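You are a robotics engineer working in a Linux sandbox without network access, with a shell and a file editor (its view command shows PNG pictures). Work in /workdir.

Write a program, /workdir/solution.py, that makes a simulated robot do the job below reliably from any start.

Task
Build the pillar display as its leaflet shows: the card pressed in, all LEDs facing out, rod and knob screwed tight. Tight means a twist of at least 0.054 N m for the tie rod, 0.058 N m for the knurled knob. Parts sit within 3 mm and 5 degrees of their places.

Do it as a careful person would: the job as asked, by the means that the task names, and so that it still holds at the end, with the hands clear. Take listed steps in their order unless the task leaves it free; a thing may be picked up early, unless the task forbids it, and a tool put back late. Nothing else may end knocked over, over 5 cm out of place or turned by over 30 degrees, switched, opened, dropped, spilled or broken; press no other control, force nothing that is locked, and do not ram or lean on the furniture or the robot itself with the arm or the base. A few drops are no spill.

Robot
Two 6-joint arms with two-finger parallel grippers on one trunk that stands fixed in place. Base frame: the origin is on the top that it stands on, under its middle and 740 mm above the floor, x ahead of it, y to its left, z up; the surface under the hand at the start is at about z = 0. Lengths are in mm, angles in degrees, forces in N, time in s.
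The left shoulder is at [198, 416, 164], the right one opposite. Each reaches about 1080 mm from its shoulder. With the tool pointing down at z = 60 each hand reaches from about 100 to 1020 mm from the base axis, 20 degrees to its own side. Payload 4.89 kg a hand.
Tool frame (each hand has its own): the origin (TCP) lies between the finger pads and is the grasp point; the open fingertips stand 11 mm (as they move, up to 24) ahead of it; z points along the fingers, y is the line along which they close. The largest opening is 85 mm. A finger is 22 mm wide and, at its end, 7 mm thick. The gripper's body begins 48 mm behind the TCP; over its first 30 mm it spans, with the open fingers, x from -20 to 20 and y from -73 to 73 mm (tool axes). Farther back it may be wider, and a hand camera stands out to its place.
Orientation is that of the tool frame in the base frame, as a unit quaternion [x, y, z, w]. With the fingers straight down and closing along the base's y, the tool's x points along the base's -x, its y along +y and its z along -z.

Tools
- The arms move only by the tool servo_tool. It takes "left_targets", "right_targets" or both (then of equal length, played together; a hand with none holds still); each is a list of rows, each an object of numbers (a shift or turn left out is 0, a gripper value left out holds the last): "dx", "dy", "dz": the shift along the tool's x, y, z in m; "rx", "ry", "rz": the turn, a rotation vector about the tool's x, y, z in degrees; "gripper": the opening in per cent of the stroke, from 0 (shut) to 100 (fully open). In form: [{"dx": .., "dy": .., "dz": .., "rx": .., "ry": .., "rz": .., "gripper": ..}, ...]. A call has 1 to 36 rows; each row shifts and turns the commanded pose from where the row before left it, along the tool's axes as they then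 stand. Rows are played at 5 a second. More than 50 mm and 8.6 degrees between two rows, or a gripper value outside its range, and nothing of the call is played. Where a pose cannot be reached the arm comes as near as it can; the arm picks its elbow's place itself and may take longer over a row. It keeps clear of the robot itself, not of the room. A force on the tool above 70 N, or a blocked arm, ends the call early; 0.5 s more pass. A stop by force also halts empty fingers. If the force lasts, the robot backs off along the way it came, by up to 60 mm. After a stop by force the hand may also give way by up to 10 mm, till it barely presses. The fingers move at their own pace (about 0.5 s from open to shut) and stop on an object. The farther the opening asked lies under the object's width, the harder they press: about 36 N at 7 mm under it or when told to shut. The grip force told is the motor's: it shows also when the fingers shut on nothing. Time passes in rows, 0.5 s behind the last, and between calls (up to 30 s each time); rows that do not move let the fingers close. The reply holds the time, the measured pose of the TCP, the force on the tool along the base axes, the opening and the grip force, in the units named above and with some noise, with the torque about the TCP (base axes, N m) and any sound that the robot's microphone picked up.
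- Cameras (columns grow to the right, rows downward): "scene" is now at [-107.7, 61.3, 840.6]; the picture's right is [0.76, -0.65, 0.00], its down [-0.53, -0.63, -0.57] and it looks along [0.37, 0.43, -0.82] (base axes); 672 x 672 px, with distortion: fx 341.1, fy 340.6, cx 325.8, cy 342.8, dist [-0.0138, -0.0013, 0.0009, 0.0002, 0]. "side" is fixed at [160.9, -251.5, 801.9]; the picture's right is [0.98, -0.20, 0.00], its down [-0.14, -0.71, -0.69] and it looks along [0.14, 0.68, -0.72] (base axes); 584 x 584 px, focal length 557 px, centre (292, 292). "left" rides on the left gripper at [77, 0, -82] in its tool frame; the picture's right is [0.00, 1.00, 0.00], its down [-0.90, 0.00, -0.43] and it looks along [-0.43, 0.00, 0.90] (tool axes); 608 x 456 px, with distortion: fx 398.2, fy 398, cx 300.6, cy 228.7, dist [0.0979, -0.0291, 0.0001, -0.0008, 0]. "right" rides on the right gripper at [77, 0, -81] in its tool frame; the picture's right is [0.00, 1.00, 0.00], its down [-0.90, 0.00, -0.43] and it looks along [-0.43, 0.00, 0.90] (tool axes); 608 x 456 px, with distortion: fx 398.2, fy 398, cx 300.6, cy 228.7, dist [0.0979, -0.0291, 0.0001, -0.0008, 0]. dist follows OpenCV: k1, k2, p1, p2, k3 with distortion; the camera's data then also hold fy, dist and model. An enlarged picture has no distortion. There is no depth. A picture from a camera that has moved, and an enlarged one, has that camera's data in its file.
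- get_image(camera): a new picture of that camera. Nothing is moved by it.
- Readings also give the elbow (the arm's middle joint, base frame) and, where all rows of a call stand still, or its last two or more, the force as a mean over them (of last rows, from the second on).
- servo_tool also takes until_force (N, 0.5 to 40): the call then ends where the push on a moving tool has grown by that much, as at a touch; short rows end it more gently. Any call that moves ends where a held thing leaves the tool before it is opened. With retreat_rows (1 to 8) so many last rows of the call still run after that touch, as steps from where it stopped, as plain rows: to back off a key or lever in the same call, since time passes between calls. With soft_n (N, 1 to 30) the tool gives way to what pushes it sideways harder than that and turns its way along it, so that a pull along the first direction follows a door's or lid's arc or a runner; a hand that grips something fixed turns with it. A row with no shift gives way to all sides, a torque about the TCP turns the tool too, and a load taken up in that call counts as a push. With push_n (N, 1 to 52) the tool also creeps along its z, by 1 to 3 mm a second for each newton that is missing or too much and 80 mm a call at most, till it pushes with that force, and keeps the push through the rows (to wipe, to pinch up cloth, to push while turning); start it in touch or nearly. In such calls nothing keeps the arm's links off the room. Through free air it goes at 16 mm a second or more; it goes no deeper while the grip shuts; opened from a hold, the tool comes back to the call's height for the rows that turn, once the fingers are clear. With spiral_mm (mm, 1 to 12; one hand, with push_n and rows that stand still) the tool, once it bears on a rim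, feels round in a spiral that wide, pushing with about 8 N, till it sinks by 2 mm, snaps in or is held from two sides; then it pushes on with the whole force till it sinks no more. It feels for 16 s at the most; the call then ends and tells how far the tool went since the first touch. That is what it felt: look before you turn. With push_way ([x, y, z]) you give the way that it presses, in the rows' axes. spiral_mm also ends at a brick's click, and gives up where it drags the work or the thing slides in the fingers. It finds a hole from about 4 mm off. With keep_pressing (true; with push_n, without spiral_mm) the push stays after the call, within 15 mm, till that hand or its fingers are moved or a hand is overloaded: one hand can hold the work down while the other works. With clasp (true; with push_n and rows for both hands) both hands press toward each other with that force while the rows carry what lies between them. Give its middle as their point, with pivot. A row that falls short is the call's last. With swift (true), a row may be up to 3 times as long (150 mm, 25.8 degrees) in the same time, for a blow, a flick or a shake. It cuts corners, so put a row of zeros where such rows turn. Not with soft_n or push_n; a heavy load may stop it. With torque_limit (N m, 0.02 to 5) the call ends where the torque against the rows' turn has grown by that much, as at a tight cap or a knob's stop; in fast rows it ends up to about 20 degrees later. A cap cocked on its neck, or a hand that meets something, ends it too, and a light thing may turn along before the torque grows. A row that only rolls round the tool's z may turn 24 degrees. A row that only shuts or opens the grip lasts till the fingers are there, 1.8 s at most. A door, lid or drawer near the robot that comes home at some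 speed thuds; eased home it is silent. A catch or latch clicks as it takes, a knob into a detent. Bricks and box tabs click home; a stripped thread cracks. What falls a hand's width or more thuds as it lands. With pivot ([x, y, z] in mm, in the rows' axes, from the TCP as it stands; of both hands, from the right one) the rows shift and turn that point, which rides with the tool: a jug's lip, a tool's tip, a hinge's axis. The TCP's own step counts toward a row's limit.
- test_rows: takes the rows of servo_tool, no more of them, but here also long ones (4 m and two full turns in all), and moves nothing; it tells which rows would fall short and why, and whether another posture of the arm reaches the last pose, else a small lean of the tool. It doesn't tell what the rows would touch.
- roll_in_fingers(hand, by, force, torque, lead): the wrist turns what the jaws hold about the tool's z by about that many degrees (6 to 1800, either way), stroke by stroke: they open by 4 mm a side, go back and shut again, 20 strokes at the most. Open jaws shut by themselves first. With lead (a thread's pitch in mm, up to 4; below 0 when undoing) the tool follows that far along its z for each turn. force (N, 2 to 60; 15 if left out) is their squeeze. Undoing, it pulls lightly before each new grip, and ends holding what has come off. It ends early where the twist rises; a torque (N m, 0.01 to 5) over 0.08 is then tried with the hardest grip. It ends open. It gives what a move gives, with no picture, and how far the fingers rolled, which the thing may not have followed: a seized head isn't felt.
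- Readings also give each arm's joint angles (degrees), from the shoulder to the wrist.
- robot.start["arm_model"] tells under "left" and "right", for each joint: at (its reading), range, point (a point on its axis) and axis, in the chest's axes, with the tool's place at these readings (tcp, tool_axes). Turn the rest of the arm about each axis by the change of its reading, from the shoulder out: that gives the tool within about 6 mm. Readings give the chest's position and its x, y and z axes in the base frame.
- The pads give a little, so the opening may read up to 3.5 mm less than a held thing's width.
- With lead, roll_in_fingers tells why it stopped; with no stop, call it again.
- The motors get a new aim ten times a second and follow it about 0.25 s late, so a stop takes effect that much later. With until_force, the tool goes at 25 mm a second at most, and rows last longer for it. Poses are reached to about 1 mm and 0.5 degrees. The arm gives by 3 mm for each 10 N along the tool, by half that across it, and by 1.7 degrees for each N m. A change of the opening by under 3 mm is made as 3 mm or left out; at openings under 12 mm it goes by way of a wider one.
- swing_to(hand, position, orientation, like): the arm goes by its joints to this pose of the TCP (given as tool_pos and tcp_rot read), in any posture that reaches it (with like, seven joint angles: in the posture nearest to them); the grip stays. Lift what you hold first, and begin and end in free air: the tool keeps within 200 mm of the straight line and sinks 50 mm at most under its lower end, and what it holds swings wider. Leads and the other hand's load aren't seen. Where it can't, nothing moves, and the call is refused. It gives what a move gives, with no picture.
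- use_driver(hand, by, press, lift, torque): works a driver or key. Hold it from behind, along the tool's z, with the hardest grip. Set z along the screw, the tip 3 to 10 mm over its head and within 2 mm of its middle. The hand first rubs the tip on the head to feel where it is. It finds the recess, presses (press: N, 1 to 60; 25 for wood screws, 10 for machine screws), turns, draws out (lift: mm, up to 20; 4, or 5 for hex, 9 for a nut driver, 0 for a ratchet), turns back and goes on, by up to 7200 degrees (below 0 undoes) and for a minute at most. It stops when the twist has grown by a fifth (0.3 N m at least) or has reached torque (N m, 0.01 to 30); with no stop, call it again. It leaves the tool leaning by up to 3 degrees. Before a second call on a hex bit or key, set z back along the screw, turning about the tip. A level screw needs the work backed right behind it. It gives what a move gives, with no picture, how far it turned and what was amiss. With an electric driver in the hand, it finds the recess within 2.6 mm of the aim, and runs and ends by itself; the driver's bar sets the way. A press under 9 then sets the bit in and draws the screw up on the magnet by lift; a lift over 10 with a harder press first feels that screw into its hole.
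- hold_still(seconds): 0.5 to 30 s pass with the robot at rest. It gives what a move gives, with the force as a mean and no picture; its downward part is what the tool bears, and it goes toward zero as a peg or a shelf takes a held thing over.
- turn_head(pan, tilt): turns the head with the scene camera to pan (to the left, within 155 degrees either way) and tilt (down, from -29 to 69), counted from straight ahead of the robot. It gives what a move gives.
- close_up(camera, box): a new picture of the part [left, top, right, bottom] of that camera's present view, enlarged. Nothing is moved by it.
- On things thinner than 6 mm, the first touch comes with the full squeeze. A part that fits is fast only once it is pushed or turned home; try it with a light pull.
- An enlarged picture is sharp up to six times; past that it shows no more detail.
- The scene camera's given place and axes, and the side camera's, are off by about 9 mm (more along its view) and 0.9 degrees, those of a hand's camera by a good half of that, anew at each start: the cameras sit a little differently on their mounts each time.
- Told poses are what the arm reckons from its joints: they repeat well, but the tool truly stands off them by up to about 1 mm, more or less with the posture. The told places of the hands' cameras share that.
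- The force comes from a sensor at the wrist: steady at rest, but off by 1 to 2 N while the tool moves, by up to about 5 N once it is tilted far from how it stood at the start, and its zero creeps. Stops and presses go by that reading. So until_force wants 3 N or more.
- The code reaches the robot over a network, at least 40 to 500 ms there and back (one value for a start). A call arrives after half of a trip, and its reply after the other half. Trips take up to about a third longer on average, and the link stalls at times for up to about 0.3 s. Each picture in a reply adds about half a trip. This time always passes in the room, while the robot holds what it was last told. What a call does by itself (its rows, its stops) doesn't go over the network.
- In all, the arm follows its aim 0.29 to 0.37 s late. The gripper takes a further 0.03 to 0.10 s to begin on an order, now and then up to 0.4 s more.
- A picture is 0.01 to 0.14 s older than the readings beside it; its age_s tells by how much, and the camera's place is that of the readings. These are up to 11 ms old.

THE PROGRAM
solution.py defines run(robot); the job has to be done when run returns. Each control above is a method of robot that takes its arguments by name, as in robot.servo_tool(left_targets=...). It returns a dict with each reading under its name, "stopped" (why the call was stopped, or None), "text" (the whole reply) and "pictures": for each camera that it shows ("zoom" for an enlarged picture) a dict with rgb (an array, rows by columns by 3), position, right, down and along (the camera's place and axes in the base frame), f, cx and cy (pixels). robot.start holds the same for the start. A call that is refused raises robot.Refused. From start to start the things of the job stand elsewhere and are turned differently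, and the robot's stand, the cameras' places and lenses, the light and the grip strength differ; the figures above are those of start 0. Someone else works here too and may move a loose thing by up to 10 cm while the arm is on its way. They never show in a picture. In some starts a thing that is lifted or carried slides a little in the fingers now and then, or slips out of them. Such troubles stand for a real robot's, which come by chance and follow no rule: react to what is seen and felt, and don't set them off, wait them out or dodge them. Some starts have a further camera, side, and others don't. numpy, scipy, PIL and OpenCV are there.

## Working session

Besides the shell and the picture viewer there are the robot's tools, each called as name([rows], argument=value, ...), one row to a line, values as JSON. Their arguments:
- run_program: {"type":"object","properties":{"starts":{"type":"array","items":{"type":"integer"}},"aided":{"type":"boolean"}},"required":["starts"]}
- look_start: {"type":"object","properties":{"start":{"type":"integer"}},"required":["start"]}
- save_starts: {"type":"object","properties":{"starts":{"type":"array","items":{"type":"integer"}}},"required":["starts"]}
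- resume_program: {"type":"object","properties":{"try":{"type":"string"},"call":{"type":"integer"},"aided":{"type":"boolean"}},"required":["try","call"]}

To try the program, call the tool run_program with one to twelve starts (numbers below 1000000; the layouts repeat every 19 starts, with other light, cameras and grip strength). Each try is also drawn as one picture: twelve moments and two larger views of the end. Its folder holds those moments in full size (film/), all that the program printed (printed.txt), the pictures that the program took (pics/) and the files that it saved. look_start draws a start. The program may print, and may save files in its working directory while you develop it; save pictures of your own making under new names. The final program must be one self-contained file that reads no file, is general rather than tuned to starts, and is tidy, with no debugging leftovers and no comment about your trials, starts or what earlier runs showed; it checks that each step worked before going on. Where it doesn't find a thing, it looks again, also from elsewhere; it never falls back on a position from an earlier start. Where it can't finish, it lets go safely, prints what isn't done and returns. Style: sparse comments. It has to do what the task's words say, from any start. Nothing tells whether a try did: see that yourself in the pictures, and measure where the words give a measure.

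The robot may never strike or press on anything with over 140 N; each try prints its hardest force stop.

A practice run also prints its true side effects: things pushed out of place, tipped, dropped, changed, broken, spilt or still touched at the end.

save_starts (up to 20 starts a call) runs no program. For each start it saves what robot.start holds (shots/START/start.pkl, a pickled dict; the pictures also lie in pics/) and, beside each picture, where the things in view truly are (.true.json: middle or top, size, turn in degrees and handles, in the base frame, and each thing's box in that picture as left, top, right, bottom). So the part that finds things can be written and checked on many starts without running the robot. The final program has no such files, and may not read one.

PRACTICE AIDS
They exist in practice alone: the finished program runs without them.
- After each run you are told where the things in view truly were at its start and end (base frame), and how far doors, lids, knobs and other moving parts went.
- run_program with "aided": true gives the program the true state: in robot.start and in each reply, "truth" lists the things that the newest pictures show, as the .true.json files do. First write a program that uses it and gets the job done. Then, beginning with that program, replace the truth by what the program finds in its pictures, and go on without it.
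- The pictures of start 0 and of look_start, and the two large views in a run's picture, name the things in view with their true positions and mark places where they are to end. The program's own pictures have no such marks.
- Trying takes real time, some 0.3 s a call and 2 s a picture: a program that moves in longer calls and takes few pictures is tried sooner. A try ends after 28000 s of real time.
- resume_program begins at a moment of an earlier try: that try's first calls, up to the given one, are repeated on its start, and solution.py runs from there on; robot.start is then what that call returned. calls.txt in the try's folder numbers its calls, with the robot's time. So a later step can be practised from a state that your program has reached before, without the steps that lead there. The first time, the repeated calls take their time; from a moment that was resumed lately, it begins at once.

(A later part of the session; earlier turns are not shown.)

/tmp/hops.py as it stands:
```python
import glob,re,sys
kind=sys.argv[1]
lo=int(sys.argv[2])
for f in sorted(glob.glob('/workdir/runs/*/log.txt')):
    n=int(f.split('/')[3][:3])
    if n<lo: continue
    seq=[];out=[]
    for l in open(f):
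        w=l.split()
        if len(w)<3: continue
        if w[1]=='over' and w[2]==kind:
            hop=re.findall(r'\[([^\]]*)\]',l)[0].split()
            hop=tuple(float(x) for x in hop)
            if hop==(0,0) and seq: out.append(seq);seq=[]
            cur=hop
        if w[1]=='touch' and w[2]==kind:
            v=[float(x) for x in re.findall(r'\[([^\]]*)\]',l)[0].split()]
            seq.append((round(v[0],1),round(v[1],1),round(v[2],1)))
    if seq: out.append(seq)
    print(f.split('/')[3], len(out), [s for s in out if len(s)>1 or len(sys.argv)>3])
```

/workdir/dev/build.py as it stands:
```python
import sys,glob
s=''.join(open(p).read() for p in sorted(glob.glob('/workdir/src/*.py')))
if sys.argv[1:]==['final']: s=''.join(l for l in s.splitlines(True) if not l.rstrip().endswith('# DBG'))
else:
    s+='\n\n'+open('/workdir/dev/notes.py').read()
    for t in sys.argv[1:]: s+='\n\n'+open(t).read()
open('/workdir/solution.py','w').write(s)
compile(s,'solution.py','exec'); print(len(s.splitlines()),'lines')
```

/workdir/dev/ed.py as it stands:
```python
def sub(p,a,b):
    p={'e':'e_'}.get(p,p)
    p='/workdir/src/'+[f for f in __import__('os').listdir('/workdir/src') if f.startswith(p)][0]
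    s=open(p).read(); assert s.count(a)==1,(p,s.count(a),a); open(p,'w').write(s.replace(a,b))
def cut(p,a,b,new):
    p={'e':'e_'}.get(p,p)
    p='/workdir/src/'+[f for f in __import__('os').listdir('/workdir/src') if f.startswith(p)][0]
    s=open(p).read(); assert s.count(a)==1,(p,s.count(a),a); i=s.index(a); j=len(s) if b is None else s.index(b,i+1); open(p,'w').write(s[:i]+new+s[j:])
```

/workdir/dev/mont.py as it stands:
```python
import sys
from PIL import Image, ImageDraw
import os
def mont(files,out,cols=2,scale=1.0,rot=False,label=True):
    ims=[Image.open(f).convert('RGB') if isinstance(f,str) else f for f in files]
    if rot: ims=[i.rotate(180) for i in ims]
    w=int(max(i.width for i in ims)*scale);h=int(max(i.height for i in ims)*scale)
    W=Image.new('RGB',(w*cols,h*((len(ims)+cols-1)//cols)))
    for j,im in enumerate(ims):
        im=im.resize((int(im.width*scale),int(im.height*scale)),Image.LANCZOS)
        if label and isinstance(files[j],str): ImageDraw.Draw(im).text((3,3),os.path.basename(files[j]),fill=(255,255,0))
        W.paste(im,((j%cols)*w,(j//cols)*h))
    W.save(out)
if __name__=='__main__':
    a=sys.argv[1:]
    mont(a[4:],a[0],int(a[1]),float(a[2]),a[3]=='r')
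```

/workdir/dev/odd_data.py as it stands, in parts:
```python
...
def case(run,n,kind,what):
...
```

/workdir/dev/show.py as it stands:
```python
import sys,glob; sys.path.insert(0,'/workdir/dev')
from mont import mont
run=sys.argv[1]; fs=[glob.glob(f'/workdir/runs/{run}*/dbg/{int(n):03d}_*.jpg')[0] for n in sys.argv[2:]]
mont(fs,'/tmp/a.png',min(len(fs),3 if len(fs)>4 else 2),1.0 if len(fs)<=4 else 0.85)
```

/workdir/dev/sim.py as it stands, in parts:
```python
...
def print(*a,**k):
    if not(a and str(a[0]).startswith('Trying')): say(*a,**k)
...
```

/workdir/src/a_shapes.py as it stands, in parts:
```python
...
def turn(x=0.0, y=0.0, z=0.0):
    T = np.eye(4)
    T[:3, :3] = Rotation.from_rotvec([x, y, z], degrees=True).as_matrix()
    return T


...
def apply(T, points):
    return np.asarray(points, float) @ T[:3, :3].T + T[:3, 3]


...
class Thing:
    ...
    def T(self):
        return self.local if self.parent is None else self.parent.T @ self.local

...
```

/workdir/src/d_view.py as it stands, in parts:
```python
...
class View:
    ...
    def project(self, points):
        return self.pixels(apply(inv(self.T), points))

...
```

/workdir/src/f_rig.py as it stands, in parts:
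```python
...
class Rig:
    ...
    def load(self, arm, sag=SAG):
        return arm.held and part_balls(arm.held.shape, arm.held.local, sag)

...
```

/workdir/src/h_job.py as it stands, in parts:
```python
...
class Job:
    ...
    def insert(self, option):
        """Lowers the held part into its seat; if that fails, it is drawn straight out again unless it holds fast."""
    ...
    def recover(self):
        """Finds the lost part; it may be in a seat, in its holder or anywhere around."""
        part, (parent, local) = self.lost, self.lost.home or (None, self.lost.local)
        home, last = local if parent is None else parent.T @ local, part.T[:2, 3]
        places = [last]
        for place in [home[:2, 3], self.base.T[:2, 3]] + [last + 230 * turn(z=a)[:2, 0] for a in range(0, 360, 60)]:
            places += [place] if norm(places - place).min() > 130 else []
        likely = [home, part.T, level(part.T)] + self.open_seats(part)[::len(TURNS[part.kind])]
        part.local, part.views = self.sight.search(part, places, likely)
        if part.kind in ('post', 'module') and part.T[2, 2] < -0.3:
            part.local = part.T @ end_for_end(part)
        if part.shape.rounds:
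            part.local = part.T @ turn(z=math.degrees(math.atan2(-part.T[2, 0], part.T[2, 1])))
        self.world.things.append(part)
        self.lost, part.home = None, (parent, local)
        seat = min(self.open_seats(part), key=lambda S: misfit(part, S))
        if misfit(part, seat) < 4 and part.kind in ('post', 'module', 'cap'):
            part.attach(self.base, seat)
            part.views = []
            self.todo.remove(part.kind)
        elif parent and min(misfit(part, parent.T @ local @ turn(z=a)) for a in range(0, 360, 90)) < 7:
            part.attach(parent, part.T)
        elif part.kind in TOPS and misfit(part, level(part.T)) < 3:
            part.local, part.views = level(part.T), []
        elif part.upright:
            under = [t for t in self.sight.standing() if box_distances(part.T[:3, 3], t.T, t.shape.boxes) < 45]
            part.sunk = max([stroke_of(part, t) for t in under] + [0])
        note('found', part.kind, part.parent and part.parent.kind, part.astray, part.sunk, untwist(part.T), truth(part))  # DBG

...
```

```bash
cd /workdir; sed -n 108,175p src/a_shapes.py; grep -E " (near|far|pin2?) card" runs/052_start120/log.txt runs/052_start118/log.txt; cat > /tmp/t2.py <<'E'
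import sys; sys.path.insert(0,'/workdir/dev')
from odd_data import *
rows=[]
for run,n in (('052_start120',25),('052_start118',12)):
    views,th,tr,c,seeds=case(run,n,'card','near')
    ims=[]
    for v in views[:3]:
        uv=v.project(apply(seeds[0],(0,0,30))).astype(int); im=np.clip(v.rgb*1.5,0,255).astype(np.uint8)[...,::-1]
        im=cv2.copyMakeBorder(im,200,200,200,200,0)[uv[1]+200-130:uv[1]+200+130,uv[0]+200-130:uv[0]+200+130]
        ims.append(cv2.resize(im,None,fx=2,fy=2,interpolation=cv2.INTER_CUBIC))
    rows.append(np.hstack(ims))
cv2.imwrite('/tmp/a.png',np.vstack(rows))
E
python3 /tmp/t2.py
```

```text
def cross(z, outer, groove, core):
    """The section of a corner post."""
    quarter = [(core, groove), (outer, groove), (outer, outer), (groove, outer), (groove, core)]
    c = [tuple(p) for a in range(0, 360, 90) for p in apply(flat(0, 0, a, z), np.c_[quarter, np.zeros(5)])]
    return list(zip(c, c[1:] + c[:1]))


def slab(hx, hy, z0, z1, y=0.0):
    return outline(hx, hy, z0, y=y) + uprights(hx, hy, z0, z1, y=y) + outline(hx, hy, z1, y=y)


class Shape:
    """Boxes, round pieces (radius, foot, top), the edges that show in pictures and how rough these are."""

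    def __init__(self, boxes=(), rounds=(), edges=(), rough=0.3):
        self.boxes = np.array(list(boxes) + [box(r, r, a, b) for r, a, b in rounds])
        self.screens = np.array(list(boxes) + [box(0.7 * r, 0.7 * r, a, b) for r, a, b in rounds])
        self.rounds, self.rough = rounds, rough
        self.edges = np.array(edges, float).reshape(-1, 2, 3)
        self.bounds = np.array([self.boxes[:, 0].min(0), self.boxes[:, 1].max(0)])
        self.height = self.bounds[1, 2]


CORNERS = ((1, 1), (-1, 1), (-1, -1), (1, -1))
POST_HOLES = ((0, -32), (0, 32), (-55, -32), (-55, 32))
RACK_SLOTS = (-81, -27, 27, 81)

SHAPES = {
    'base': Shape(
        [box(65, 65, 0, 34), box(20.1, 4.5, 34, 42, y=17)],
        edges=outline(65, 65, 34) + outline(20.1, 4.5, 42, y=17)
        + [e for i, j in CORNERS for e in outline(8.95, 8.95, 34, 37.5 * i, 37.5 * j)]),
    'holder': Shape([box(80, 55, 0, 28)], edges=outline(80, 55, 28) + outline(80, 55, 0)),
    'rack': Shape([box(50, 105, 0, 28)], edges=outline(50, 105, 28) + outline(50, 105, 0)),
    'card': Shape(
        [box(20, 1, 7, 59), box(16, 1, 0, 7), box(13, 3.5, 34, 52)],
        edges=slab(20, 1, 7, 59) + outline(16, 1, 0) + slab(13, 3.5, 34, 52)),
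    'rod': Shape(rounds=[(5.95, 7.1, 123), (3, 125.2, 155.5), (2.1, 155.5, 157.1), (3, 0, 6)]),
    'post': Shape(
        [box(7.5, 7.5, 0, 141)],
        edges=uprights(7.5, 7.5, 2, 139) + cross(141, 6.65, 3, 3.55) + cross(1.4, 7.5, 2.1, 3.55)),
    'module': Shape(
        [box(29.4, 2.5, 0, 120, y=-4), box(33, 1.5, 1.3, 118.7), box(24.5, 2.5, 2, 118, y=4)],
        edges=slab(29.4, 2.5, 0, 120, y=-4) + slab(33, 1.5, 1.3, 118.7)[:8] + outline(32.4, 0.8, 120)[1::2]
        + slab(24.5, 2.5, 2, 118, y=4)),
    'cap': Shape(
        [box(49.5, 49.5, 0, 12), box(17, 17, 12, 26)],
        edges=slab(49.5, 49.5, 0, 12) + outline(17, 17, 26) + circle(3.4, 26)),
    'knob': Shape(rounds=[(13.6, 0, 17)], rough=0.6),
}

SEATS = {
    'card': [shift(0, 17, 35.5)],
    'rod': [shift(z=26.5)],
    'post': [shift(37.5 * i, 37.5 * j, 14) for i, j in CORNERS],
    'module': [turn(z=a) @ shift(0, -37.5, 34) for a in (0, 90, 180, 270)],
    'cap': [shift(z=148.5)],
    'knob': [shift(z=174.5)],
}
# How far above its seat a part meets the mouth that takes it.
STROKE = {'card': 6.5, 'rod': 7.5, 'post': 20, 'module': 121, 'cap': 35, 'knob': 9}
# Turns about its own axis that leave a part the same.
TURNS = {'card': (0,), 'post': range(0, 360, 90), 'module': (0,), 'cap': range(0, 360, 90),
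         'rod': range(0, 360, 45), 'knob': range(0, 360, 45)}
ORDER = ('card', 'rod') + ('post',) * 4 + ('module',) * 4 + ('cap', 'knob')


class Thing:
runs/052_start120/log.txt:174 pin card 0.00 [-0.86  0.45 -0.09  0.11  0.06 -0.25]  n=130 s=0.76 [-0.84  0.41 -0.09  0.11  0.06 -0.25] #13
runs/052_start120/log.txt:273 far card [367. 620.] 0.43 0.43 0.42 #24
runs/052_start120/log.txt:297 near card 0.54  #25
runs/052_start120/log.txt:317 pin2 card 0.57 [ 0.24  0.41 -0.68 -0.11 -0.14  0.1 ]  n=131 s=0.81 [0.57 0.06 0.07 0.   0.   0.  ] #27
runs/052_start118/log.txt:168 pin card 0.00 [ 0.44  0.35 -0.26 -0.65  0.04  0.12]  n=133 s=0.69 [ 0.46  0.63 -0.26 -0.65  0.04  0.12] #10
runs/052_start118/log.txt:196 far card [286. 217.] 0.37 0.36 0.35 #11
runs/052_start118/log.txt:223 near card 0.50  #12
runs/052_start118/log.txt:246 pin2 card 0.50 [-0.34 -0.23  0.14 -0.21  0.05  0.1 ]  n=135 s=0.66 [ 0.09 -0.04 -0.96  0.    0.    0.  ] #14
```

View /tmp/a.png

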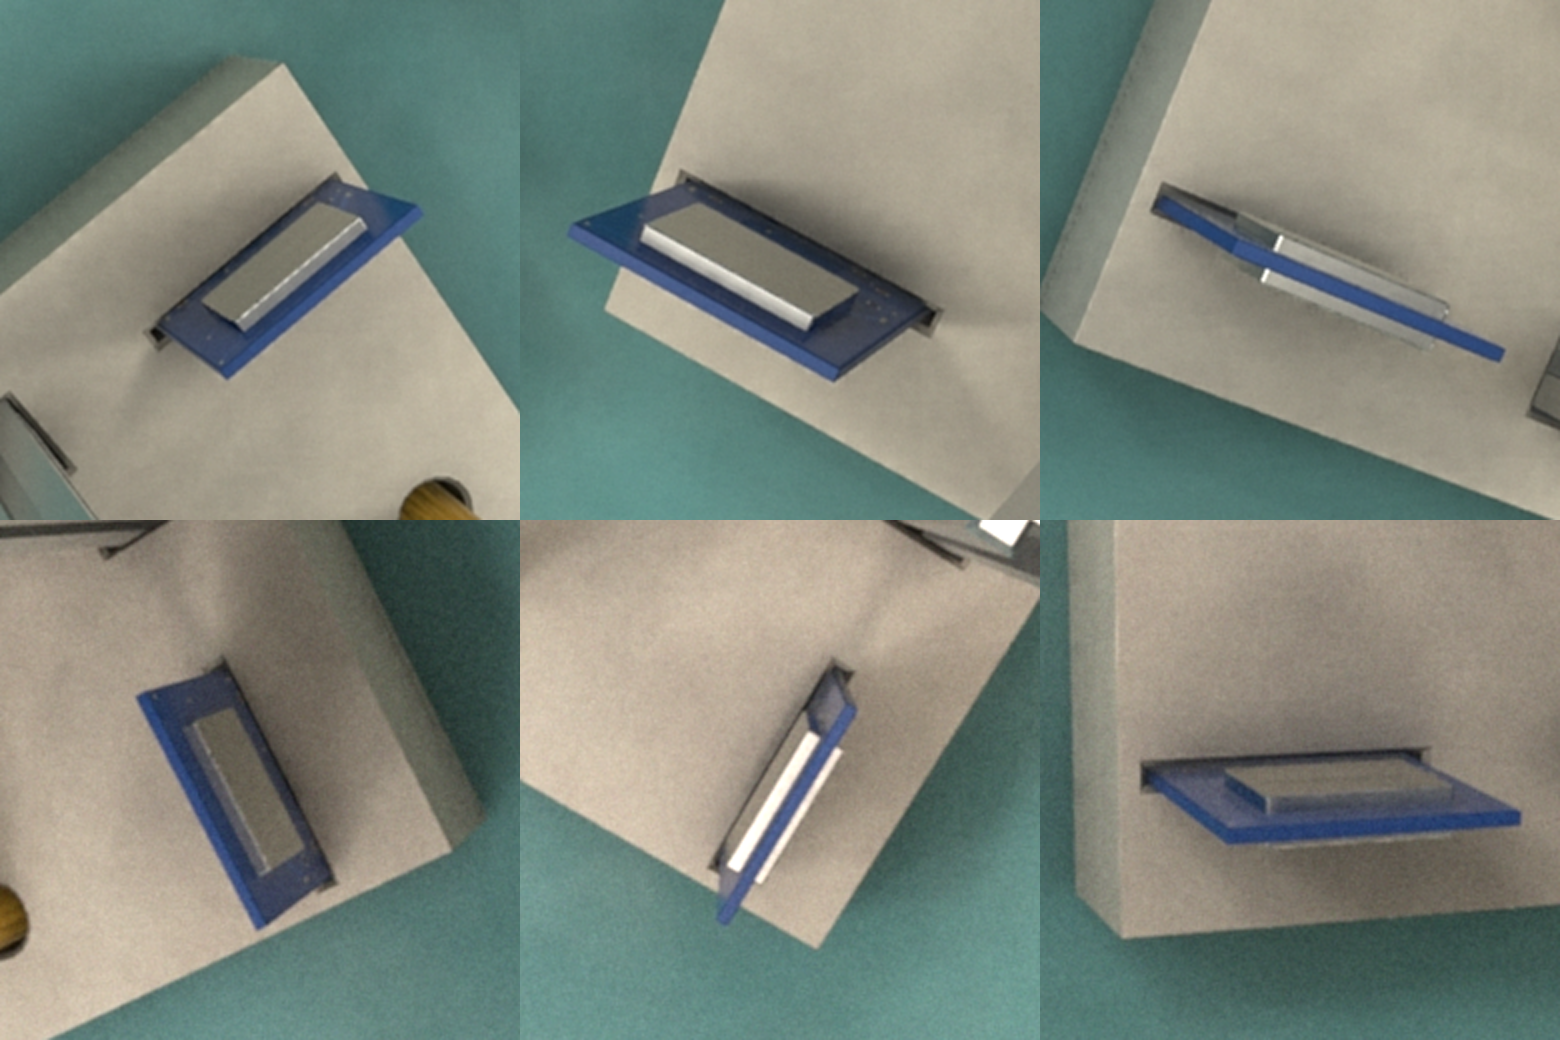

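```bash
cd /workdir; python3 - <<'E'
import sys; sys.path.insert(0,'dev')
from ed import *
sub('h',"""        if part.shape.rounds:
            part.local = part.T @ turn(z=math""","""        if part.kind == 'card' and part.T[:3, 0] @ home[:3, 0] < 0:
            part.local = part.T @ turn(z=180)
        if part.shape.rounds:
            part.local = part.T @ turn(z=math""")
E
python3 dev/build.py; python3 -c "import solution"; python3 /tmp/hops.py module 52 | cut -c1-250;  python3 /tmp/hops.py card 50 | cut -c1-250; python3 /tmp/hops.py post 50 | cut -c1-250 | grep '('
```

```text
2849 lines
052_start116 4 []
052_start117 4 []
052_start118 4 []
052_start119 4 [[(-1.1, -1.1, 122.0), (2.6, 0.8, 122.5), (-2.3, -0.5, 122.0), (3.2, -0.1, 122.2), (-3.7, -0.2, 122.2), (5.4, 0.3, 122.5), (-5.9, -0.1, 122.4), (0.3, 2.7, 122.4), (0.4, -1.6, 1.3)]]
052_start120 4 [[(-0.8, -0.2, 120.6), (3.2, -0.3, 1.3)]]
052_start121 4 []
053_start122 4 [[(0.1, 0.4, 122.2), (1.8, -0.3, 2.4)], [(-0.3, 0.4, 122.6), (1.6, -0.4, 1.7)]]
053_start123 4 [[(-1.3, -0.4, 122.9), (1.9, -0.5, 2.1)]]
053_start124 4 [[(-0.0, -0.3, 119.7), (2.4, -0.7, 119.6), (-1.3, 0.2, 119.3), (3.2, 0.2, 119.7), (-3.7, -0.2, 0.6)], [(0.3, 0.4, 122.5), (1.3, -0.3, 1.8)]]
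053_start125 4 []
053_start126 4 []
053_start127 4 []
050_start105 8 [[(-0.3, 1.0, 5.2), (1.7, -0.2, 4.7), (-1.5, -0.7, 4.4)], [(0.1, -0.9, 17.6), (1.8, 0.4, 21.9), (-2.5, -1.1, 10.6)], [(-0.2, 0.2, -0.6), (1.9, -0.2, -0.9), (-2.0, 0.4, -0.8), (-0.6, 1.1, 6.0), (-0.8, -0.8, -1.3), (0.3, 0.8, 6.0), (0.6,
050_start106 1 []
050_start107 1 []
050_start108 1 []
050_start109 1 []
051_start110 1 []
051_start111 1 []
051_start112 1 []
051_start113 1 []
051_start114 1 []
051_start115 1 []
052_start116 1 []
052_start117 1 []
052_start118 1 []
052_start119 1 []
052_start120 3 [[(0.5, 0.7, 6.2), (1.6, -0.0, 5.9), (-2.1, 0.0, 4.8)]]
052_start121 1 []
053_start122 1 []
053_start123 1 []
053_start124 1 [[(-0.1, 0.7, 6.0), (1.7, -0.5, 6.0), (-2.5, 0.3, 3.1)]]
053_start125 1 []
053_start126 1 []
053_start127 1 []
```

run_program(starts=[128,129,130,131,132,133])

```text
start 128: the program ran to its end; ended at 1251 s after 423 calls; force stops 0; side effects: none; picture: runs/054_start128/film.png
truly, at the start (base frame, mm): pillar base middle [218.0, 65.0, 21.0], turned -93.0 degrees; corner post middle [197.0, 319.0, 75.0], turned -77.0 degrees; corner post middle [209.0, 266.0, 75.0], turned -77.0 degrees; corner post middle [259.0, 334.0, 75.0], turned -77.0 degrees; corner post middle [272.0, 280.0, 75.0], turned -77.0 degrees; narrow led module middle [132.0, -146.0, 64.0], turned -64.0 degrees; narrow led module middle [181.0, -122.0, 64.0], turned -64.0 degrees; narrow led module middle [229.0, -98.0, 64.0], turned -64.0 degrees; narrow led module middle [278.0, -74.0, 64.0], turned -64.0 degrees; pillar cap middle [174.0, -307.0, 13.0], turned 175.0 degrees; player card middle [284.0, 227.0, 34.0], turned -77.0 degrees; tie rod middle [218.0, 213.0, 83.0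], turned -77.0 degrees; knurled knob middle [364.0, -294.0, 9.0], turned 134.0 degrees; pillar leaflet middle [475.0, 24.0, 133.0], turned -97.0 degrees; carrying handle middle [421.0, -470.0, 26.0], turned -90.0 degrees; side lock middle [359.0, -438.0, 16.0], turned -90.0 degrees
truly, at the end (base frame, mm): pillar base middle [218.0, 65.0, 21.0], turned -93.0 degrees; corner post middle [257.0, 101.0, 85.0], turned -3.0 degrees; corner post middle [179.0, 29.0, 85.0], turned -94.0 degrees; corner post middle [253.0, 26.0, 85.0], turned -93.0 degrees; corner post middle [183.0, 105.0, 85.0], turned -93.0 degrees; narrow led module middle [216.0, 28.0, 94.0], turned -3.0 degrees; narrow led module middle [220.0, 103.0, 94.0], turned -3.0 degrees; narrow led module middle [181.0, 68.0, 94.0], turned -93.0 degrees; narrow led module middle [256.0, 64.0, 94.0], turned 87.0 degrees; pillar cap middle [218.0, 65.0, 161.0], turned -93.0 degrees; player card middle [235.0, 65.0, 65.0], turned -93.0 degrees; tie rod middle [218.0, 65.0, 105.0], turned -89.0 degrees; knurled knob middle [218.0, 65.0, 183.0], turned 153.0 degrees; module holder middle [205.0, -110.0, 14.0], turned -64.0 degrees; pillar leaflet middle [475.0, 24.0, 133.0], turned -97.0 degrees; post holder middle [241.0, 273.0, 14.0], turned -77.0 degrees
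Trying again: the module left the fingers.
Trying again: the right arm has no free path.
The pillar display is built.

start 129: the program ran to its end; ended at 1502 s after 504 calls; force stops 0; side effects: none; picture: runs/054_start129/film.png
truly, at the start (base frame, mm): pillar base middle [246.0, 572.0, 21.0], turned -99.0 degrees; corner post middle [366.0, 701.0, 75.0], turned -72.0 degrees; corner post middle [383.0, 648.0, 75.0], turned -72.0 degrees; corner post middle [427.0, 721.0, 75.0], turned -72.0 degrees; corner post middle [444.0, 668.0, 75.0], turned -72.0 degrees; narrow led module middle [206.0, 362.0, 64.0], turned -76.0 degrees; narrow led module middle [259.0, 376.0, 64.0], turned -76.0 degrees; narrow led module middle [311.0, 389.0, 64.0], turned -76.0 degrees; narrow led module middle [364.0, 402.0, 64.0], turned -76.0 degrees; pillar cap middle [408.0, 227.0, 13.0], turned -96.0 degrees; player card middle [461.0, 616.0, 34.0], turned -72.0 degrees; tie rod middle [397.0, 597.0, 83.0], turned -72.0 degrees; knurled knob middle [471.0, 500.0, 9.0], turned -40.0 degrees; carrying handle middle [471.0, -70.0, 26.0], turned -90.0 degrees; side lock middle [409.0, -38.0, 16.0], turned -90.0 degrees; lock holder middle [435.0, -70.0, 7.0], turned -90.0 degrees
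truly, at the end (base frame, mm): pillar base middle [270.0, 589.0, 21.0], turned -99.0 degrees; corner post middle [313.0, 620.0, 85.0], turned -10.0 degrees; corner post middle [301.0, 546.0, 85.0], turned -10.0 degrees; corner post middle [239.0, 632.0, 85.0], turned 171.0 degrees; corner post middle [227.0, 558.0, 85.0], turned -101.0 degrees; narrow led module middle [277.0, 627.0, 94.0], turned 170.0 degrees; narrow led module middle [307.0, 583.0, 94.0], turned 81.0 degrees; narrow led module middle [264.0, 552.0, 94.0], turned -9.0 degrees; narrow led module middle [233.0, 596.0, 94.0], turned -99.0 degrees; pillar cap middle [270.0, 590.0, 161.0], turned -9.0 degrees; player card middle [287.0, 587.0, 65.0], turned -99.0 degrees; tie rod middle [270.0, 589.0, 105.0], turned -48.0 degrees; knurled knob middle [270.0, 589.0, 182.0], turned -45.0 degrees; post holder middle [413.0, 658.0, 14.0], turned -72.0 degrees; module holder middle [283.0, 382.0, 14.0], turned -76.0 degrees; pillar leaflet middle [614.0, 477.0, 133.0], turned -93.0 degrees
Trying again: the knob does not go in.
The pillar display is built.

start 130: the program ran to its end; ended at 1258 s after 485 calls; force stops 0; side effects: none; picture: runs/054_start130/film.png
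truly, at the start (base frame, mm): pillar base middle [252.0, -52.0, 21.0], turned 79.0 degrees; corner post middle [307.0, 201.0, 75.0], turned -130.0 degrees; corner post middle [272.0, 159.0, 75.0], turned -130.0 degrees; corner post middle [356.0, 160.0, 75.0], turned -130.0 degrees; corner post middle [321.0, 118.0, 75.0], turned -130.0 degrees; narrow led module middle [206.0, -206.0, 64.0], turned -104.0 degrees; narrow led module middle [259.0, -219.0, 64.0], turned -104.0 degrees; narrow led module middle [311.0, -232.0, 64.0], turned -104.0 degrees; narrow led module middle [364.0, -245.0, 64.0], turned -104.0 degrees; pillar cap middle [414.0, -379.0, 13.0], turned -179.0 degrees; player card middle [286.0, 76.0, 34.0], turned -130.0 degrees; tie rod middle [235.0, 120.0, 83.0], turned -130.0 degrees; knurled knob middle [371.0, -75.0, 9.0], turned -19.0 degrees; pillar leaflet middle [536.0, 0.0, 133.0], turned -89.0 degrees; carrying handle middle [421.0, -570.0, 26.0], turned -90.0 degrees; lock holder middle [385.0, -570.0, 7.0], turned -90.0 degrees
truly, at the end (base frame, mm): pillar base middle [252.0, -53.0, 21.0], turned 79.0 degrees; corner post middle [208.0, -82.0, 85.0], turned -100.0 degrees; corner post middle [222.0, -9.0, 85.0], turned -101.0 degrees; corner post middle [282.0, -96.0, 85.0], turned -101.0 degrees; corner post middle [296.0, -23.0, 85.0], turned -101.0 degrees; narrow led module middle [215.0, -46.0, 94.0], turned -101.0 degrees; narrow led module middle [259.0, -15.0, 94.0], turned 170.0 degrees; narrow led module middle [289.0, -59.0, 94.0], turned 79.0 degrees; narrow led module middle [245.0, -89.0, 94.0], turned -11.0 degrees; pillar cap middle [252.0, -52.0, 161.0], turned -101.0 degrees; player card middle [235.0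, -50.0, 65.0], turned 79.0 degrees; tie rod middle [252.0, -53.0, 105.0], turned -143.0 degrees; knurled knob middle [252.0, -53.0, 183.0], turned -54.0 degrees; module holder middle [285.0, -226.0, 14.0], turned -104.0 degrees; post holder middle [296.0, 138.0, 14.0], turned -130.0 degrees; pillar leaflet middle [536.0, 0.0, 133.0], turned -89.0 degrees
Trying again: the card has slid in the fingers.
Trying again: the module has slid in the fingers.
Trying again: the module left the fingers.
The pillar display is built.

start 131: the program ran to its end; ended at 1877 s after 949 calls; force stops 0; side effects: none; picture: runs/054_start131/film.png
truly, at the start (base frame, mm): pillar base middle [229.0, 222.0, 21.0], turned -39.0 degrees; corner post middle [422.0, 313.0, 75.0], turned -101.0 degrees; corner post middle [412.0, 259.0, 75.0], turned -101.0 degrees; corner post middle [485.0, 301.0, 75.0], turned -101.0 degrees; corner post middle [475.0, 247.0, 75.0], turned -101.0 degrees; narrow led module middle [200.0, 37.0, 64.0], turned -84.0 degrees; narrow led module middle [254.0, 42.0, 64.0], turned -84.0 degrees; narrow led module middle [308.0, 48.0, 64.0], turned -84.0 degrees; narrow led module middle [362.0, 54.0, 64.0], turned -84.0 degrees; pillar cap middle [449.0, -213.0, 13.0], turned -63.0 degrees; player card middle [465.0, 193.0, 34.0], turned -101.0 degrees; tie rod middle [399.0, 207.0, 83.0], turned -101.0 degrees; knurled knob middle [234.0, -83.0, 9.0], turned 17.0 degrees; post holder middle [443.0, 253.0, 14.0], turned -101.0 degrees; pillar leaflet middle [624.0, 140.0, 133.0], turned -90.0 degrees; module holder middle [281.0, 45.0, 14.0], turned -84.0 degrees
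truly, at the end (base frame, mm): pillar base middle [229.0, 222.0, 21.0], turned -39.0 degrees; corner post middle [282.0, 228.0, 85.0], turned -128.0 degrees; corner post middle [235.0, 169.0, 85.0], turned -129.0 degrees; corner post middle [223.0, 275.0, 85.0], turned -129.0 degrees; corner post middle [177.0, 216.0, 85.0], turned -130.0 degrees; narrow led module middle [259.0, 198.0, 94.0], turned 52.0 degrees; narrow led module middle [206.0, 192.0, 94.0], turned -39.0 degrees; narrow led module middle [253.0, 251.0, 94.0], turned 141.0 degrees; narrow led module middle [200.0, 246.0, 94.0], turned -128.0 degrees; pillar cap middle [230.0, 222.0, 161.0], turned -39.0 degrees; player card middle [241.0, 234.0, 65.0], turned -38.0 degrees; tie rod middle [229.0, 222.0, 105.0], turned -126.0 degrees; knurled knob middle [229.0, 222.0, 183.0], turned -3.0 degrees; module holder middle [281.0, 45.0, 14.0], turned -84.0 degrees; post holder middle [448.0, 252.0, 14.0], turned -98.0 degrees; pillar leaflet middle [624.0, 140.0, 133.0], turned -90.0 degrees
Trying again: the rack stands otherwise than it was thought to.
Trying again: the card has slid in the fingers.
Trying again: the card does not go in.
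Trying again: the card does not go in.
Trying again: the card does not go in.
Trying again: the card does not go in.
Trying again: the card does not go in.
Trying again: the card does not go in.
Trying again: the rod stands otherwise than it was thought to.
Trying again: the cap stands otherwise than it was thought to.
The pillar display is built.

start 132: the program ran to its end; ended at 1063 s after 352 calls; force stops 0; side effects: none; picture: runs/054_start132/film.png
truly, at the start (base frame, mm): pillar base middle [390.0, 468.0, 21.0], turned 73.0 degrees; corner post middle [422.0, 743.0, 75.0], turned -106.0 degrees; corner post middle [407.0, 690.0, 75.0], turned -106.0 degrees; corner post middle [483.0, 726.0, 75.0], turned -106.0 degrees; corner post middle [469.0, 673.0, 75.0], turned -106.0 degrees; narrow led module middle [253.0, 302.0, 64.0], turned -93.0 degrees; narrow led module middle [307.0, 299.0, 64.0], turned -93.0 degrees; narrow led module middle [361.0, 296.0, 64.0], turned -93.0 degrees; narrow led module middle [415.0, 293.0, 64.0], turned -93.0 degrees; pillar cap middle [374.0, 116.0, 13.0], turned 78.0 degrees; player card middle [454.0, 619.0, 34.0], turned -106.0 degrees; tie rod middle [390.0, 639.0, 83.0], turned -106.0 degrees; knurled knob middle [222.0, 97.0, 9.0], turned 0.0 degrees; pillar leaflet middle [624.0, 490.0, 133.0], turned -90.0 degrees; post holder middle [438.0, 681.0, 14.0], turned -106.0 degrees; side lock middle [409.0, -38.0, 16.0], turned -90.0 degrees
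truly, at the end (base frame, mm): pillar base middle [390.0, 468.0, 21.0], turned 73.0 degrees; corner post middle [437.0, 494.0, 85.0], turned -16.0 degrees; corner post middle [415.0, 422.0, 85.0], turned -106.0 degrees; corner post middle [344.0, 443.0, 85.0], turned -107.0 degrees; corner post middle [365.0, 515.0, 85.0], turned -107.0 degrees; narrow led module middle [401.0, 505.0, 94.0], turned 164.0 degrees; narrow led module middle [426.0, 458.0, 94.0], turned 74.0 degrees; narrow led module middle [380.0, 432.0, 94.0], turned -17.0 degrees; narrow led module middle [354.0, 479.0, 94.0], turned -106.0 degrees; pillar cap middle [390.0, 469.0, 161.0], turned 164.0 degrees; player card middle [374.0, 473.0, 65.0], turned 73.0 degrees; tie rod middle [390.0, 468.0, 105.0], turned -148.0 degrees; knurled knob middle [390.0, 468.0, 183.0], turned 49.0 degrees; pillar leaflet middle [624.0, 490.0, 133.0], turned -90.0 degrees; module holder middle [334.0, 297.0, 14.0], turned -93.0 degrees; post holder middle [438.0, 681.0, 14.0], turned -105.0 degrees
Trying again: the cap stands otherwise than it was thought to.
Trying again: the knob stands otherwise than it was thought to.
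The pillar display is built.

start 133: the program ran to its end; ended at 995 s after 350 calls; force stops 0; side effects: none; picture: runs/054_start133/film.png
truly, at the start (base frame, mm): pillar base middle [269.0, 458.0, 21.0], turned 47.0 degrees; corner post middle [273.0, 703.0, 75.0], turned -74.0 degrees; corner post middle [288.0, 650.0, 75.0], turned -74.0 degrees; corner post middle [335.0, 721.0, 75.0], turned -74.0 degrees; corner post middle [350.0, 668.0, 75.0], turned -74.0 degrees; narrow led module middle [289.0, 300.0, 64.0], turned -90.0 degrees; narrow led module middle [343.0, 300.0, 64.0], turned -90.0 degrees; narrow led module middle [397.0, 300.0, 64.0], turned -90.0 degrees; narrow led module middle [451.0, 300.0, 64.0], turned -90.0 degrees; pillar cap middle [218.0, 150.0, 13.0], turned -179.0 degrees; player card middle [365.0, 615.0, 34.0], turned -74.0 degrees; tie rod middle [300.0, 598.0, 83.0], turned -74.0 degrees; knurled knob middle [321.0, 165.0, 9.0], turned -33.0 degrees; carrying handle middle [471.0, -70.0, 26.0], turned -90.0 degrees; side lock middle [409.0, -38.0, 16.0], turned -90.0 degrees; lock holder middle [435.0, -70.0, 7.0], turned -90.0 degrees
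truly, at the end (base frame, mm): pillar base middle [298.0, 463.0, 21.0], turned 44.0 degrees; corner post middle [300.0, 516.0, 85.0], turned -137.0 degrees; corner post middle [351.0, 462.0, 85.0], turned -136.0 degrees; corner post middle [297.0, 409.0, 85.0], turned -136.0 degrees; corner post middle [245.0, 464.0, 85.0], turned -136.0 degrees; narrow led module middle [326.0, 489.0, 94.0], turned 134.0 degrees; narrow led module middle [324.0, 436.0, 94.0], turned 44.0 degrees; narrow led module middle [272.0, 491.0, 94.0], turned -137.0 degrees; narrow led module middle [272.0, 436.0, 94.0], turned -46.0 degrees; pillar cap middle [298.0, 462.0, 161.0], turned -136.0 degrees; player card middle [286.0, 475.0, 65.0], turned 43.0 degrees; tie rod middle [298.0, 463.0, 105.0], turned -90.0 degrees; knurled knob middle [298.0, 463.0, 183.0], turned 30.0 degrees; module holder middle [370.0, 300.0, 14.0], turned -90.0 degrees; post holder middle [319.0, 659.0, 14.0], turned -74.0 degrees; pillar leaflet middle [613.0, 476.0, 133.0], turned -89.0 degrees
Trying again: the cap stands otherwise than it was thought to.
Trying again: the knob stands otherwise than it was thought to.
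The pillar display is built.
```

```bash
cd /workdir; grep -v " spot \| cal \| orient " runs/054_start128/log.txt | awk '/dropped module/{f=1} {b[NR]=$0} f&&!s{s=NR} END{for(i=s-8;i<s+32;i++)print b[i]}' | cut -c1-170
```

```text
564 touch module True [-1.2  -0.09 -0.96 -0.07 -0.08  0.18] [ 0.4 -1.6  1. ] 
564 there base n=415 s=0.79 [-0.28 -0.5  -0.77  0.02 -0.01 -0.16] #55
568 seated module  n=66 s=0.67 [-0.39  0.14  0.13 -0.19 -0.09 -0.06] #56
568 choose module left 4.7 base [  0. -38.  34.] 13 22
574 look rack 0.88 n=82 s=0.91 [-0.12 -0.02  0.68  0.    0.   -0.04] #57
578 pin module 0.94 [-1.4   0.66 -0.08  0.32  0.35 -0.33]  n=170 s=0.66 [-1.25  0.52 -0.08  0.32  0.35 -0.33] #58
578 pin module -0.83 [ -2.95   0.76   0.07  -0.07  -0.65 179.7 ]  n=170 s=0.61 [ 2.97 -0.59  0.07 -0.41  0.04 -0.3 ] #59
584 seize module False 13.2 [-0.21  0.04 -0.25 -0.17  0.14 -0.14] [-0.85  0.83  0.44]
586 dropped module [ 179.67 -120.03   60.4 ]
588 trouble the module left the fingers
609 follow cap 0.89 [1.3  3.   0.69 0.   0.   0.15]
609 follow knob 0.81 [15.32 -8.66  0.    0.    0.    0.  ]
609 far module [ 180. -120.] 0.61 0.61 0.60 #60
638 near module 0.53  #61
638 found module None True 0 [ 208.44 -237.63   15.9    35.23  -85.95 -117.07] 
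638 choose module right 17.2 None [ 77. 106.   0.] 66 45
685 eye right 5 [-1.57 -2.03  2.22  0.14  0.13 -0.19  0.39  0.97 -0.29  0.09] 0.27
685 eye right 5 [-1.55 -2.64  3.29  0.06  0.12 -0.17 -0.    0.01 -0.07 -0.01] 0.25
685 eye right 5 [-1.54 -2.65  3.3   0.06  0.12 -0.17 -0.    0.   -0.06 -0.01] 0.25
695 pin2 module 0.51 [-0.03  0.32  0.08  0.25  0.05 -0.04]  n=169 s=0.71 [0.11 0.66 0.54 0.   0.   0.  ] #67
702 seize module False 66.5 [ 0.14 -0.15 -0.23 -0.07 -0.07  0.07] [ 0.63 -0.25 -0.26]
708 trouble the right arm has no free path
717 hand module 1 [ 0.   -0.03 -2.7  -0.17  0.   -0.  ]  n=126 s=0.00 [0. 0. 0. 0. 0. 0.] #68
719 hand module 2 [ 0.   -0.05 -2.7  -0.38  0.   -0.  ]  n=126 s=0.00 [0. 0. 0. 0. 0. 0.] #69
724 over module [0 0] [-0.29  0.02  4.94 -0.1   0.01 -0.18]
726 touch module True [-0.24 -0.33  0.13 -0.06  0.04 -0.11] [2.3 0.  1.2] 
728 seated module  n=150 s=0.67 [-0.07 -0.41 -0.01  0.61  0.17 -0.67] #70
752 far module [378. 325.] 0.57 0.56 0.56 #71
780 near module 0.33  #72
780 found module None True 0 [376.9  324.99  -0.05   0.12  -0.18 178.81] 
780 choose module left 6.5 base [-38.   0.  34.] 13 22
797 pin2 module 0.33 [-0.15  0.29 -0.33  0.19  0.18  0.26]  n=240 s=0.66 [ 0.76 -0.03  0.87  0.    0.    0.  ] #73
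803 seize module False 13.2 [-0.75  0.14 -0.33 -0.27 -0.09 -0.31] [-0.33  0.38  0.4 ]
805 hand module 1 [ 0.5  -0.   -0.1  -0.   -0.27 -0.  ]  n=216 s=0.00 [0. 0. 0. 0. 0. 0.] #74
810 look base 0.81 n=617 s=0.78 [-0.68 -1.7   0.85  0.    0.   -0.19] #75
810 hand module 1 [ 0.06 -0.    0.46 -0.   -0.06 -0.  ]  n=187 s=0.00 [0. 0. 0. 0. 0. 0.] #76
816 over module [0. 0.] [ -0.15   0.25 126.53   0.1   -0.09  -0.06]
818 touch module True [  0.14   0.32 124.03  -0.03  -0.09  -0.15] [-0.2  0.   0.1] 
818 there base n=319 s=0.80 [-0.24 -0.2  -0.12 -0.09  0.13 -0.13] #77
821 over module [1.8 0. ] [  0.57  -0.09 126.63   0.08  -0.09   0.41]
```

```bash
cd /workdir; grep -v " spot \| cal \| orient " runs/054_start128/log.txt | awk '$1>=816 && $1<1010' | cut -c1-150; python3 dev/show.py 054_start128 61 67 68 70 72 73 74 76 78
```

```text
816 over module [0. 0.] [ -0.15   0.25 126.53   0.1   -0.09  -0.06]
818 touch module True [  0.14   0.32 124.03  -0.03  -0.09  -0.15] [-0.2  0.   0.1] 
818 there base n=319 s=0.80 [-0.24 -0.2  -0.12 -0.09  0.13 -0.13] #77
821 over module [1.8 0. ] [  0.57  -0.09 126.63   0.08  -0.09   0.41]
823 touch module True [  2.08  -0.43 124.03  -0.01  -0.09   0.55] [0.  0.5 0.6] 
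826 over module [-1.8  0. ] [ -0.27  -0.35 126.63  -0.27   0.26  -0.11]
836 touch module True [-3.25 -0.24  4.43 -0.14  0.6  -0.02] [0.3 0.1 0.2] 
843 seated module  n=62 s=0.58 [ 0.73 -0.4   0.27 -0.05  0.   -0.36] #78
843 choose module right 5.7 base [  0. -38.  34.] 13 22
851 look rack 0.88 n=85 s=0.96 [ 0.98  0.66 -1.08  0.    0.    0.19] #79
855 pin module 1.06 [0.44 0.71 0.71 0.41 0.12 0.4 ]  n=178 s=0.57 [0.49 0.54 0.71 0.41 0.12 0.4 ] #80
855 pin module -1.05 [   1.71    0.77    0.19    0.06    0.83 -179.51]  n=178 s=0.52 [-1.69 -0.55  0.19 -0.53  0.04  0.49] #81
861 seize module False 13.2 [ 0.17 -0.45  0.66 -0.16  0.13 -0.26] [0.6  0.02 1.38]
863 hand module 1 [-0.21 -0.    1.34 -0.    0.21 -0.  ]  n=217 s=0.00 [0. 0. 0. 0. 0. 0.] #82
873 look base 0.64 n=541 s=0.72 [ 0.07  2.23 -1.23  0.    0.    0.29] #83
873 hand module 1 [-0.02 -0.   -0.57  0.   -0.13 -0.  ]  n=214 s=0.00 [0. 0. 0. 0. 0. 0.] #84
879 over module [0. 0.] [  0.09   0.22 126.19   0.01   0.06  -0.19]
888 touch module True [ 0.23 -0.57  1.39  0.01  0.06 -0.19] [0.8 0.2 1.1] 
888 there base n=164 s=0.59 [-0.16 -0.33 -0.49  0.17  0.27 -0.19] #85
891 seated module  n=66 s=0.43 [-0.78 -0.31 -0.39 -0.08 -0.07 -0.16] #86
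891 choose module right 7.2 base [ 0. 38. 34.] 13 22
897 look rack 0.88 n=88 s=0.96 [ 0.16 -0.02  0.54  0.    0.    0.02] #87
902 pin module 1.05 [ 1.73  0.44  0.07  0.33 -0.42  0.76]  n=160 s=0.60 [ 1.56  0.3   0.07  0.33 -0.42  0.76] #88
902 pin module -1.03 [   0.9     0.65    0.08    0.17    0.67 -179.21]  n=147 s=0.56 [-0.85 -0.47  0.07 -0.43  0.11  0.79] #89
907 seize module False 13.2 [ 0.58 -0.04  0.15  0.33  0.15 -0.14] [0.74 0.39 1.31]
910 hand module 1 [-1.32 -0.   -0.08  0.    0.57 -0.  ]  n=217 s=0.00 [0. 0. 0. 0. 0. 0.] #90
920 look base 0.79 n=533 s=0.76 [ 1.13 -0.52  0.75  0.    0.   -0.15] #91
920 hand module 1 [-0.09  0.    0.08  0.    0.03 -0.  ]  n=217 s=0.00 [0. 0. 0. 0. 0. 0.] #92
925 over module [0. 0.] [ -0.21  -0.22 125.89   0.19  -0.11  -0.07]
934 touch module True [ 1.73 -0.18  6.51  0.11 -0.03 -0.05] [-0.7  0.   0.6] 
934 there base n=168 s=0.87 [-0.2   0.09 -1.1   0.07 -0.    0.13] #93
941 seated module  n=67 s=0.61 [ 0.82 -0.17  0.15 -1.01  0.15 -0.04] #94
941 choose cap left 1.3 base [  0.   0. 148.] 34 14
966 look cap 0.90 n=160 s=0.92 [ 0.4  -0.08 -0.57  0.    0.    0.04] #95
970 pin cap 0.00 [ 0.24 -0.03 -0.01  0.01 -0.1   0.01]  n=170 s=0.84 [ 0.24 -0.03 -0.01  0.01 -0.1   0.01] #96
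980 seize cap False 34.0 [-0.2   0.75  0.76 -0.3  -0.06 -0.04] [-0.71  0.02  0.86]
983 hand cap 1 [ 0.32 -0.16  0.18 -0.06  0.09 -0.02]  n=143 s=0.00 [0. 0. 0. 0. 0. 0.] #97
```

View /tmp/a.png

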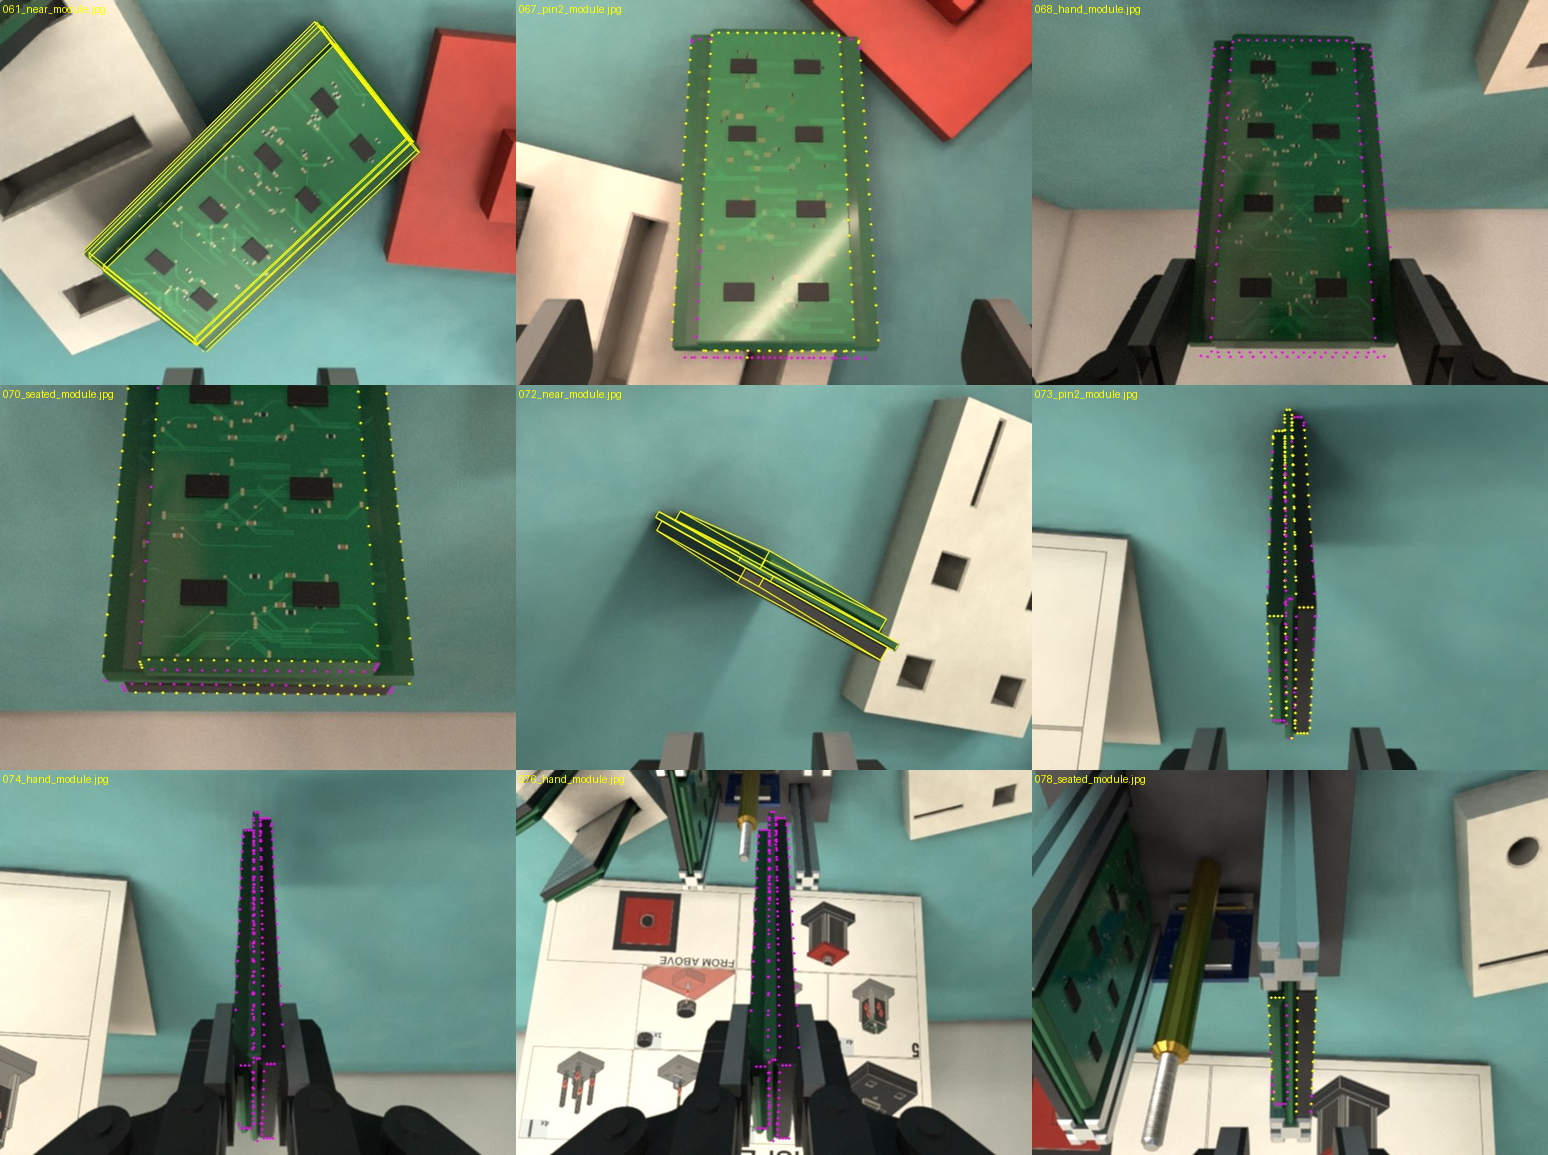

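```bash
cd /workdir; python3 - <<'E'
import pickle,glob,collections
seen=collections.defaultdict(set); ex=None
for f in sorted(glob.glob('runs/0[34]*/dbg/*_seated_*.pkl')+glob.glob('runs/0[34]*/dbg/*_near_*.pkl')):
    try: D=pickle.load(open(f,'rb'))
    except Exception as e: continue
    t=D.get('truth') or []
    t=t.get('things',[]) if isinstance(t,dict) else t
    for x in t:
        if x['name'] in('corner post','narrow led module','player card','knurled knob','tie rod'):
            seen[x['name']].add(x.get('tilt'))
            if x['name']=='narrow led module' and (x.get('tilt') or 0)>60: ex=x
for k,v in seen.items(): print(k,sorted(v,key=lambda a:a or 0))
print(ex)
E
```

```text
corner post [0, 110, 180]
narrow led module [0, 1, 3, 8, 9, 90, 102, 110, 180]
player card [0, 1, 2, 3, 24, 90, 175, 180]
tie rod [0, 2, 3, 8, 10, 90, 93, 95]
knurled knob [0, 90, 180]
{'name': 'narrow led module', 'centre': [249.0, 266.0, 94.0], 'size': [67.0, 13.0, 120.0], 'yaw': -22.0, 'tilt': 180, 'foot_top_z': [34.0, 154.0]}
```

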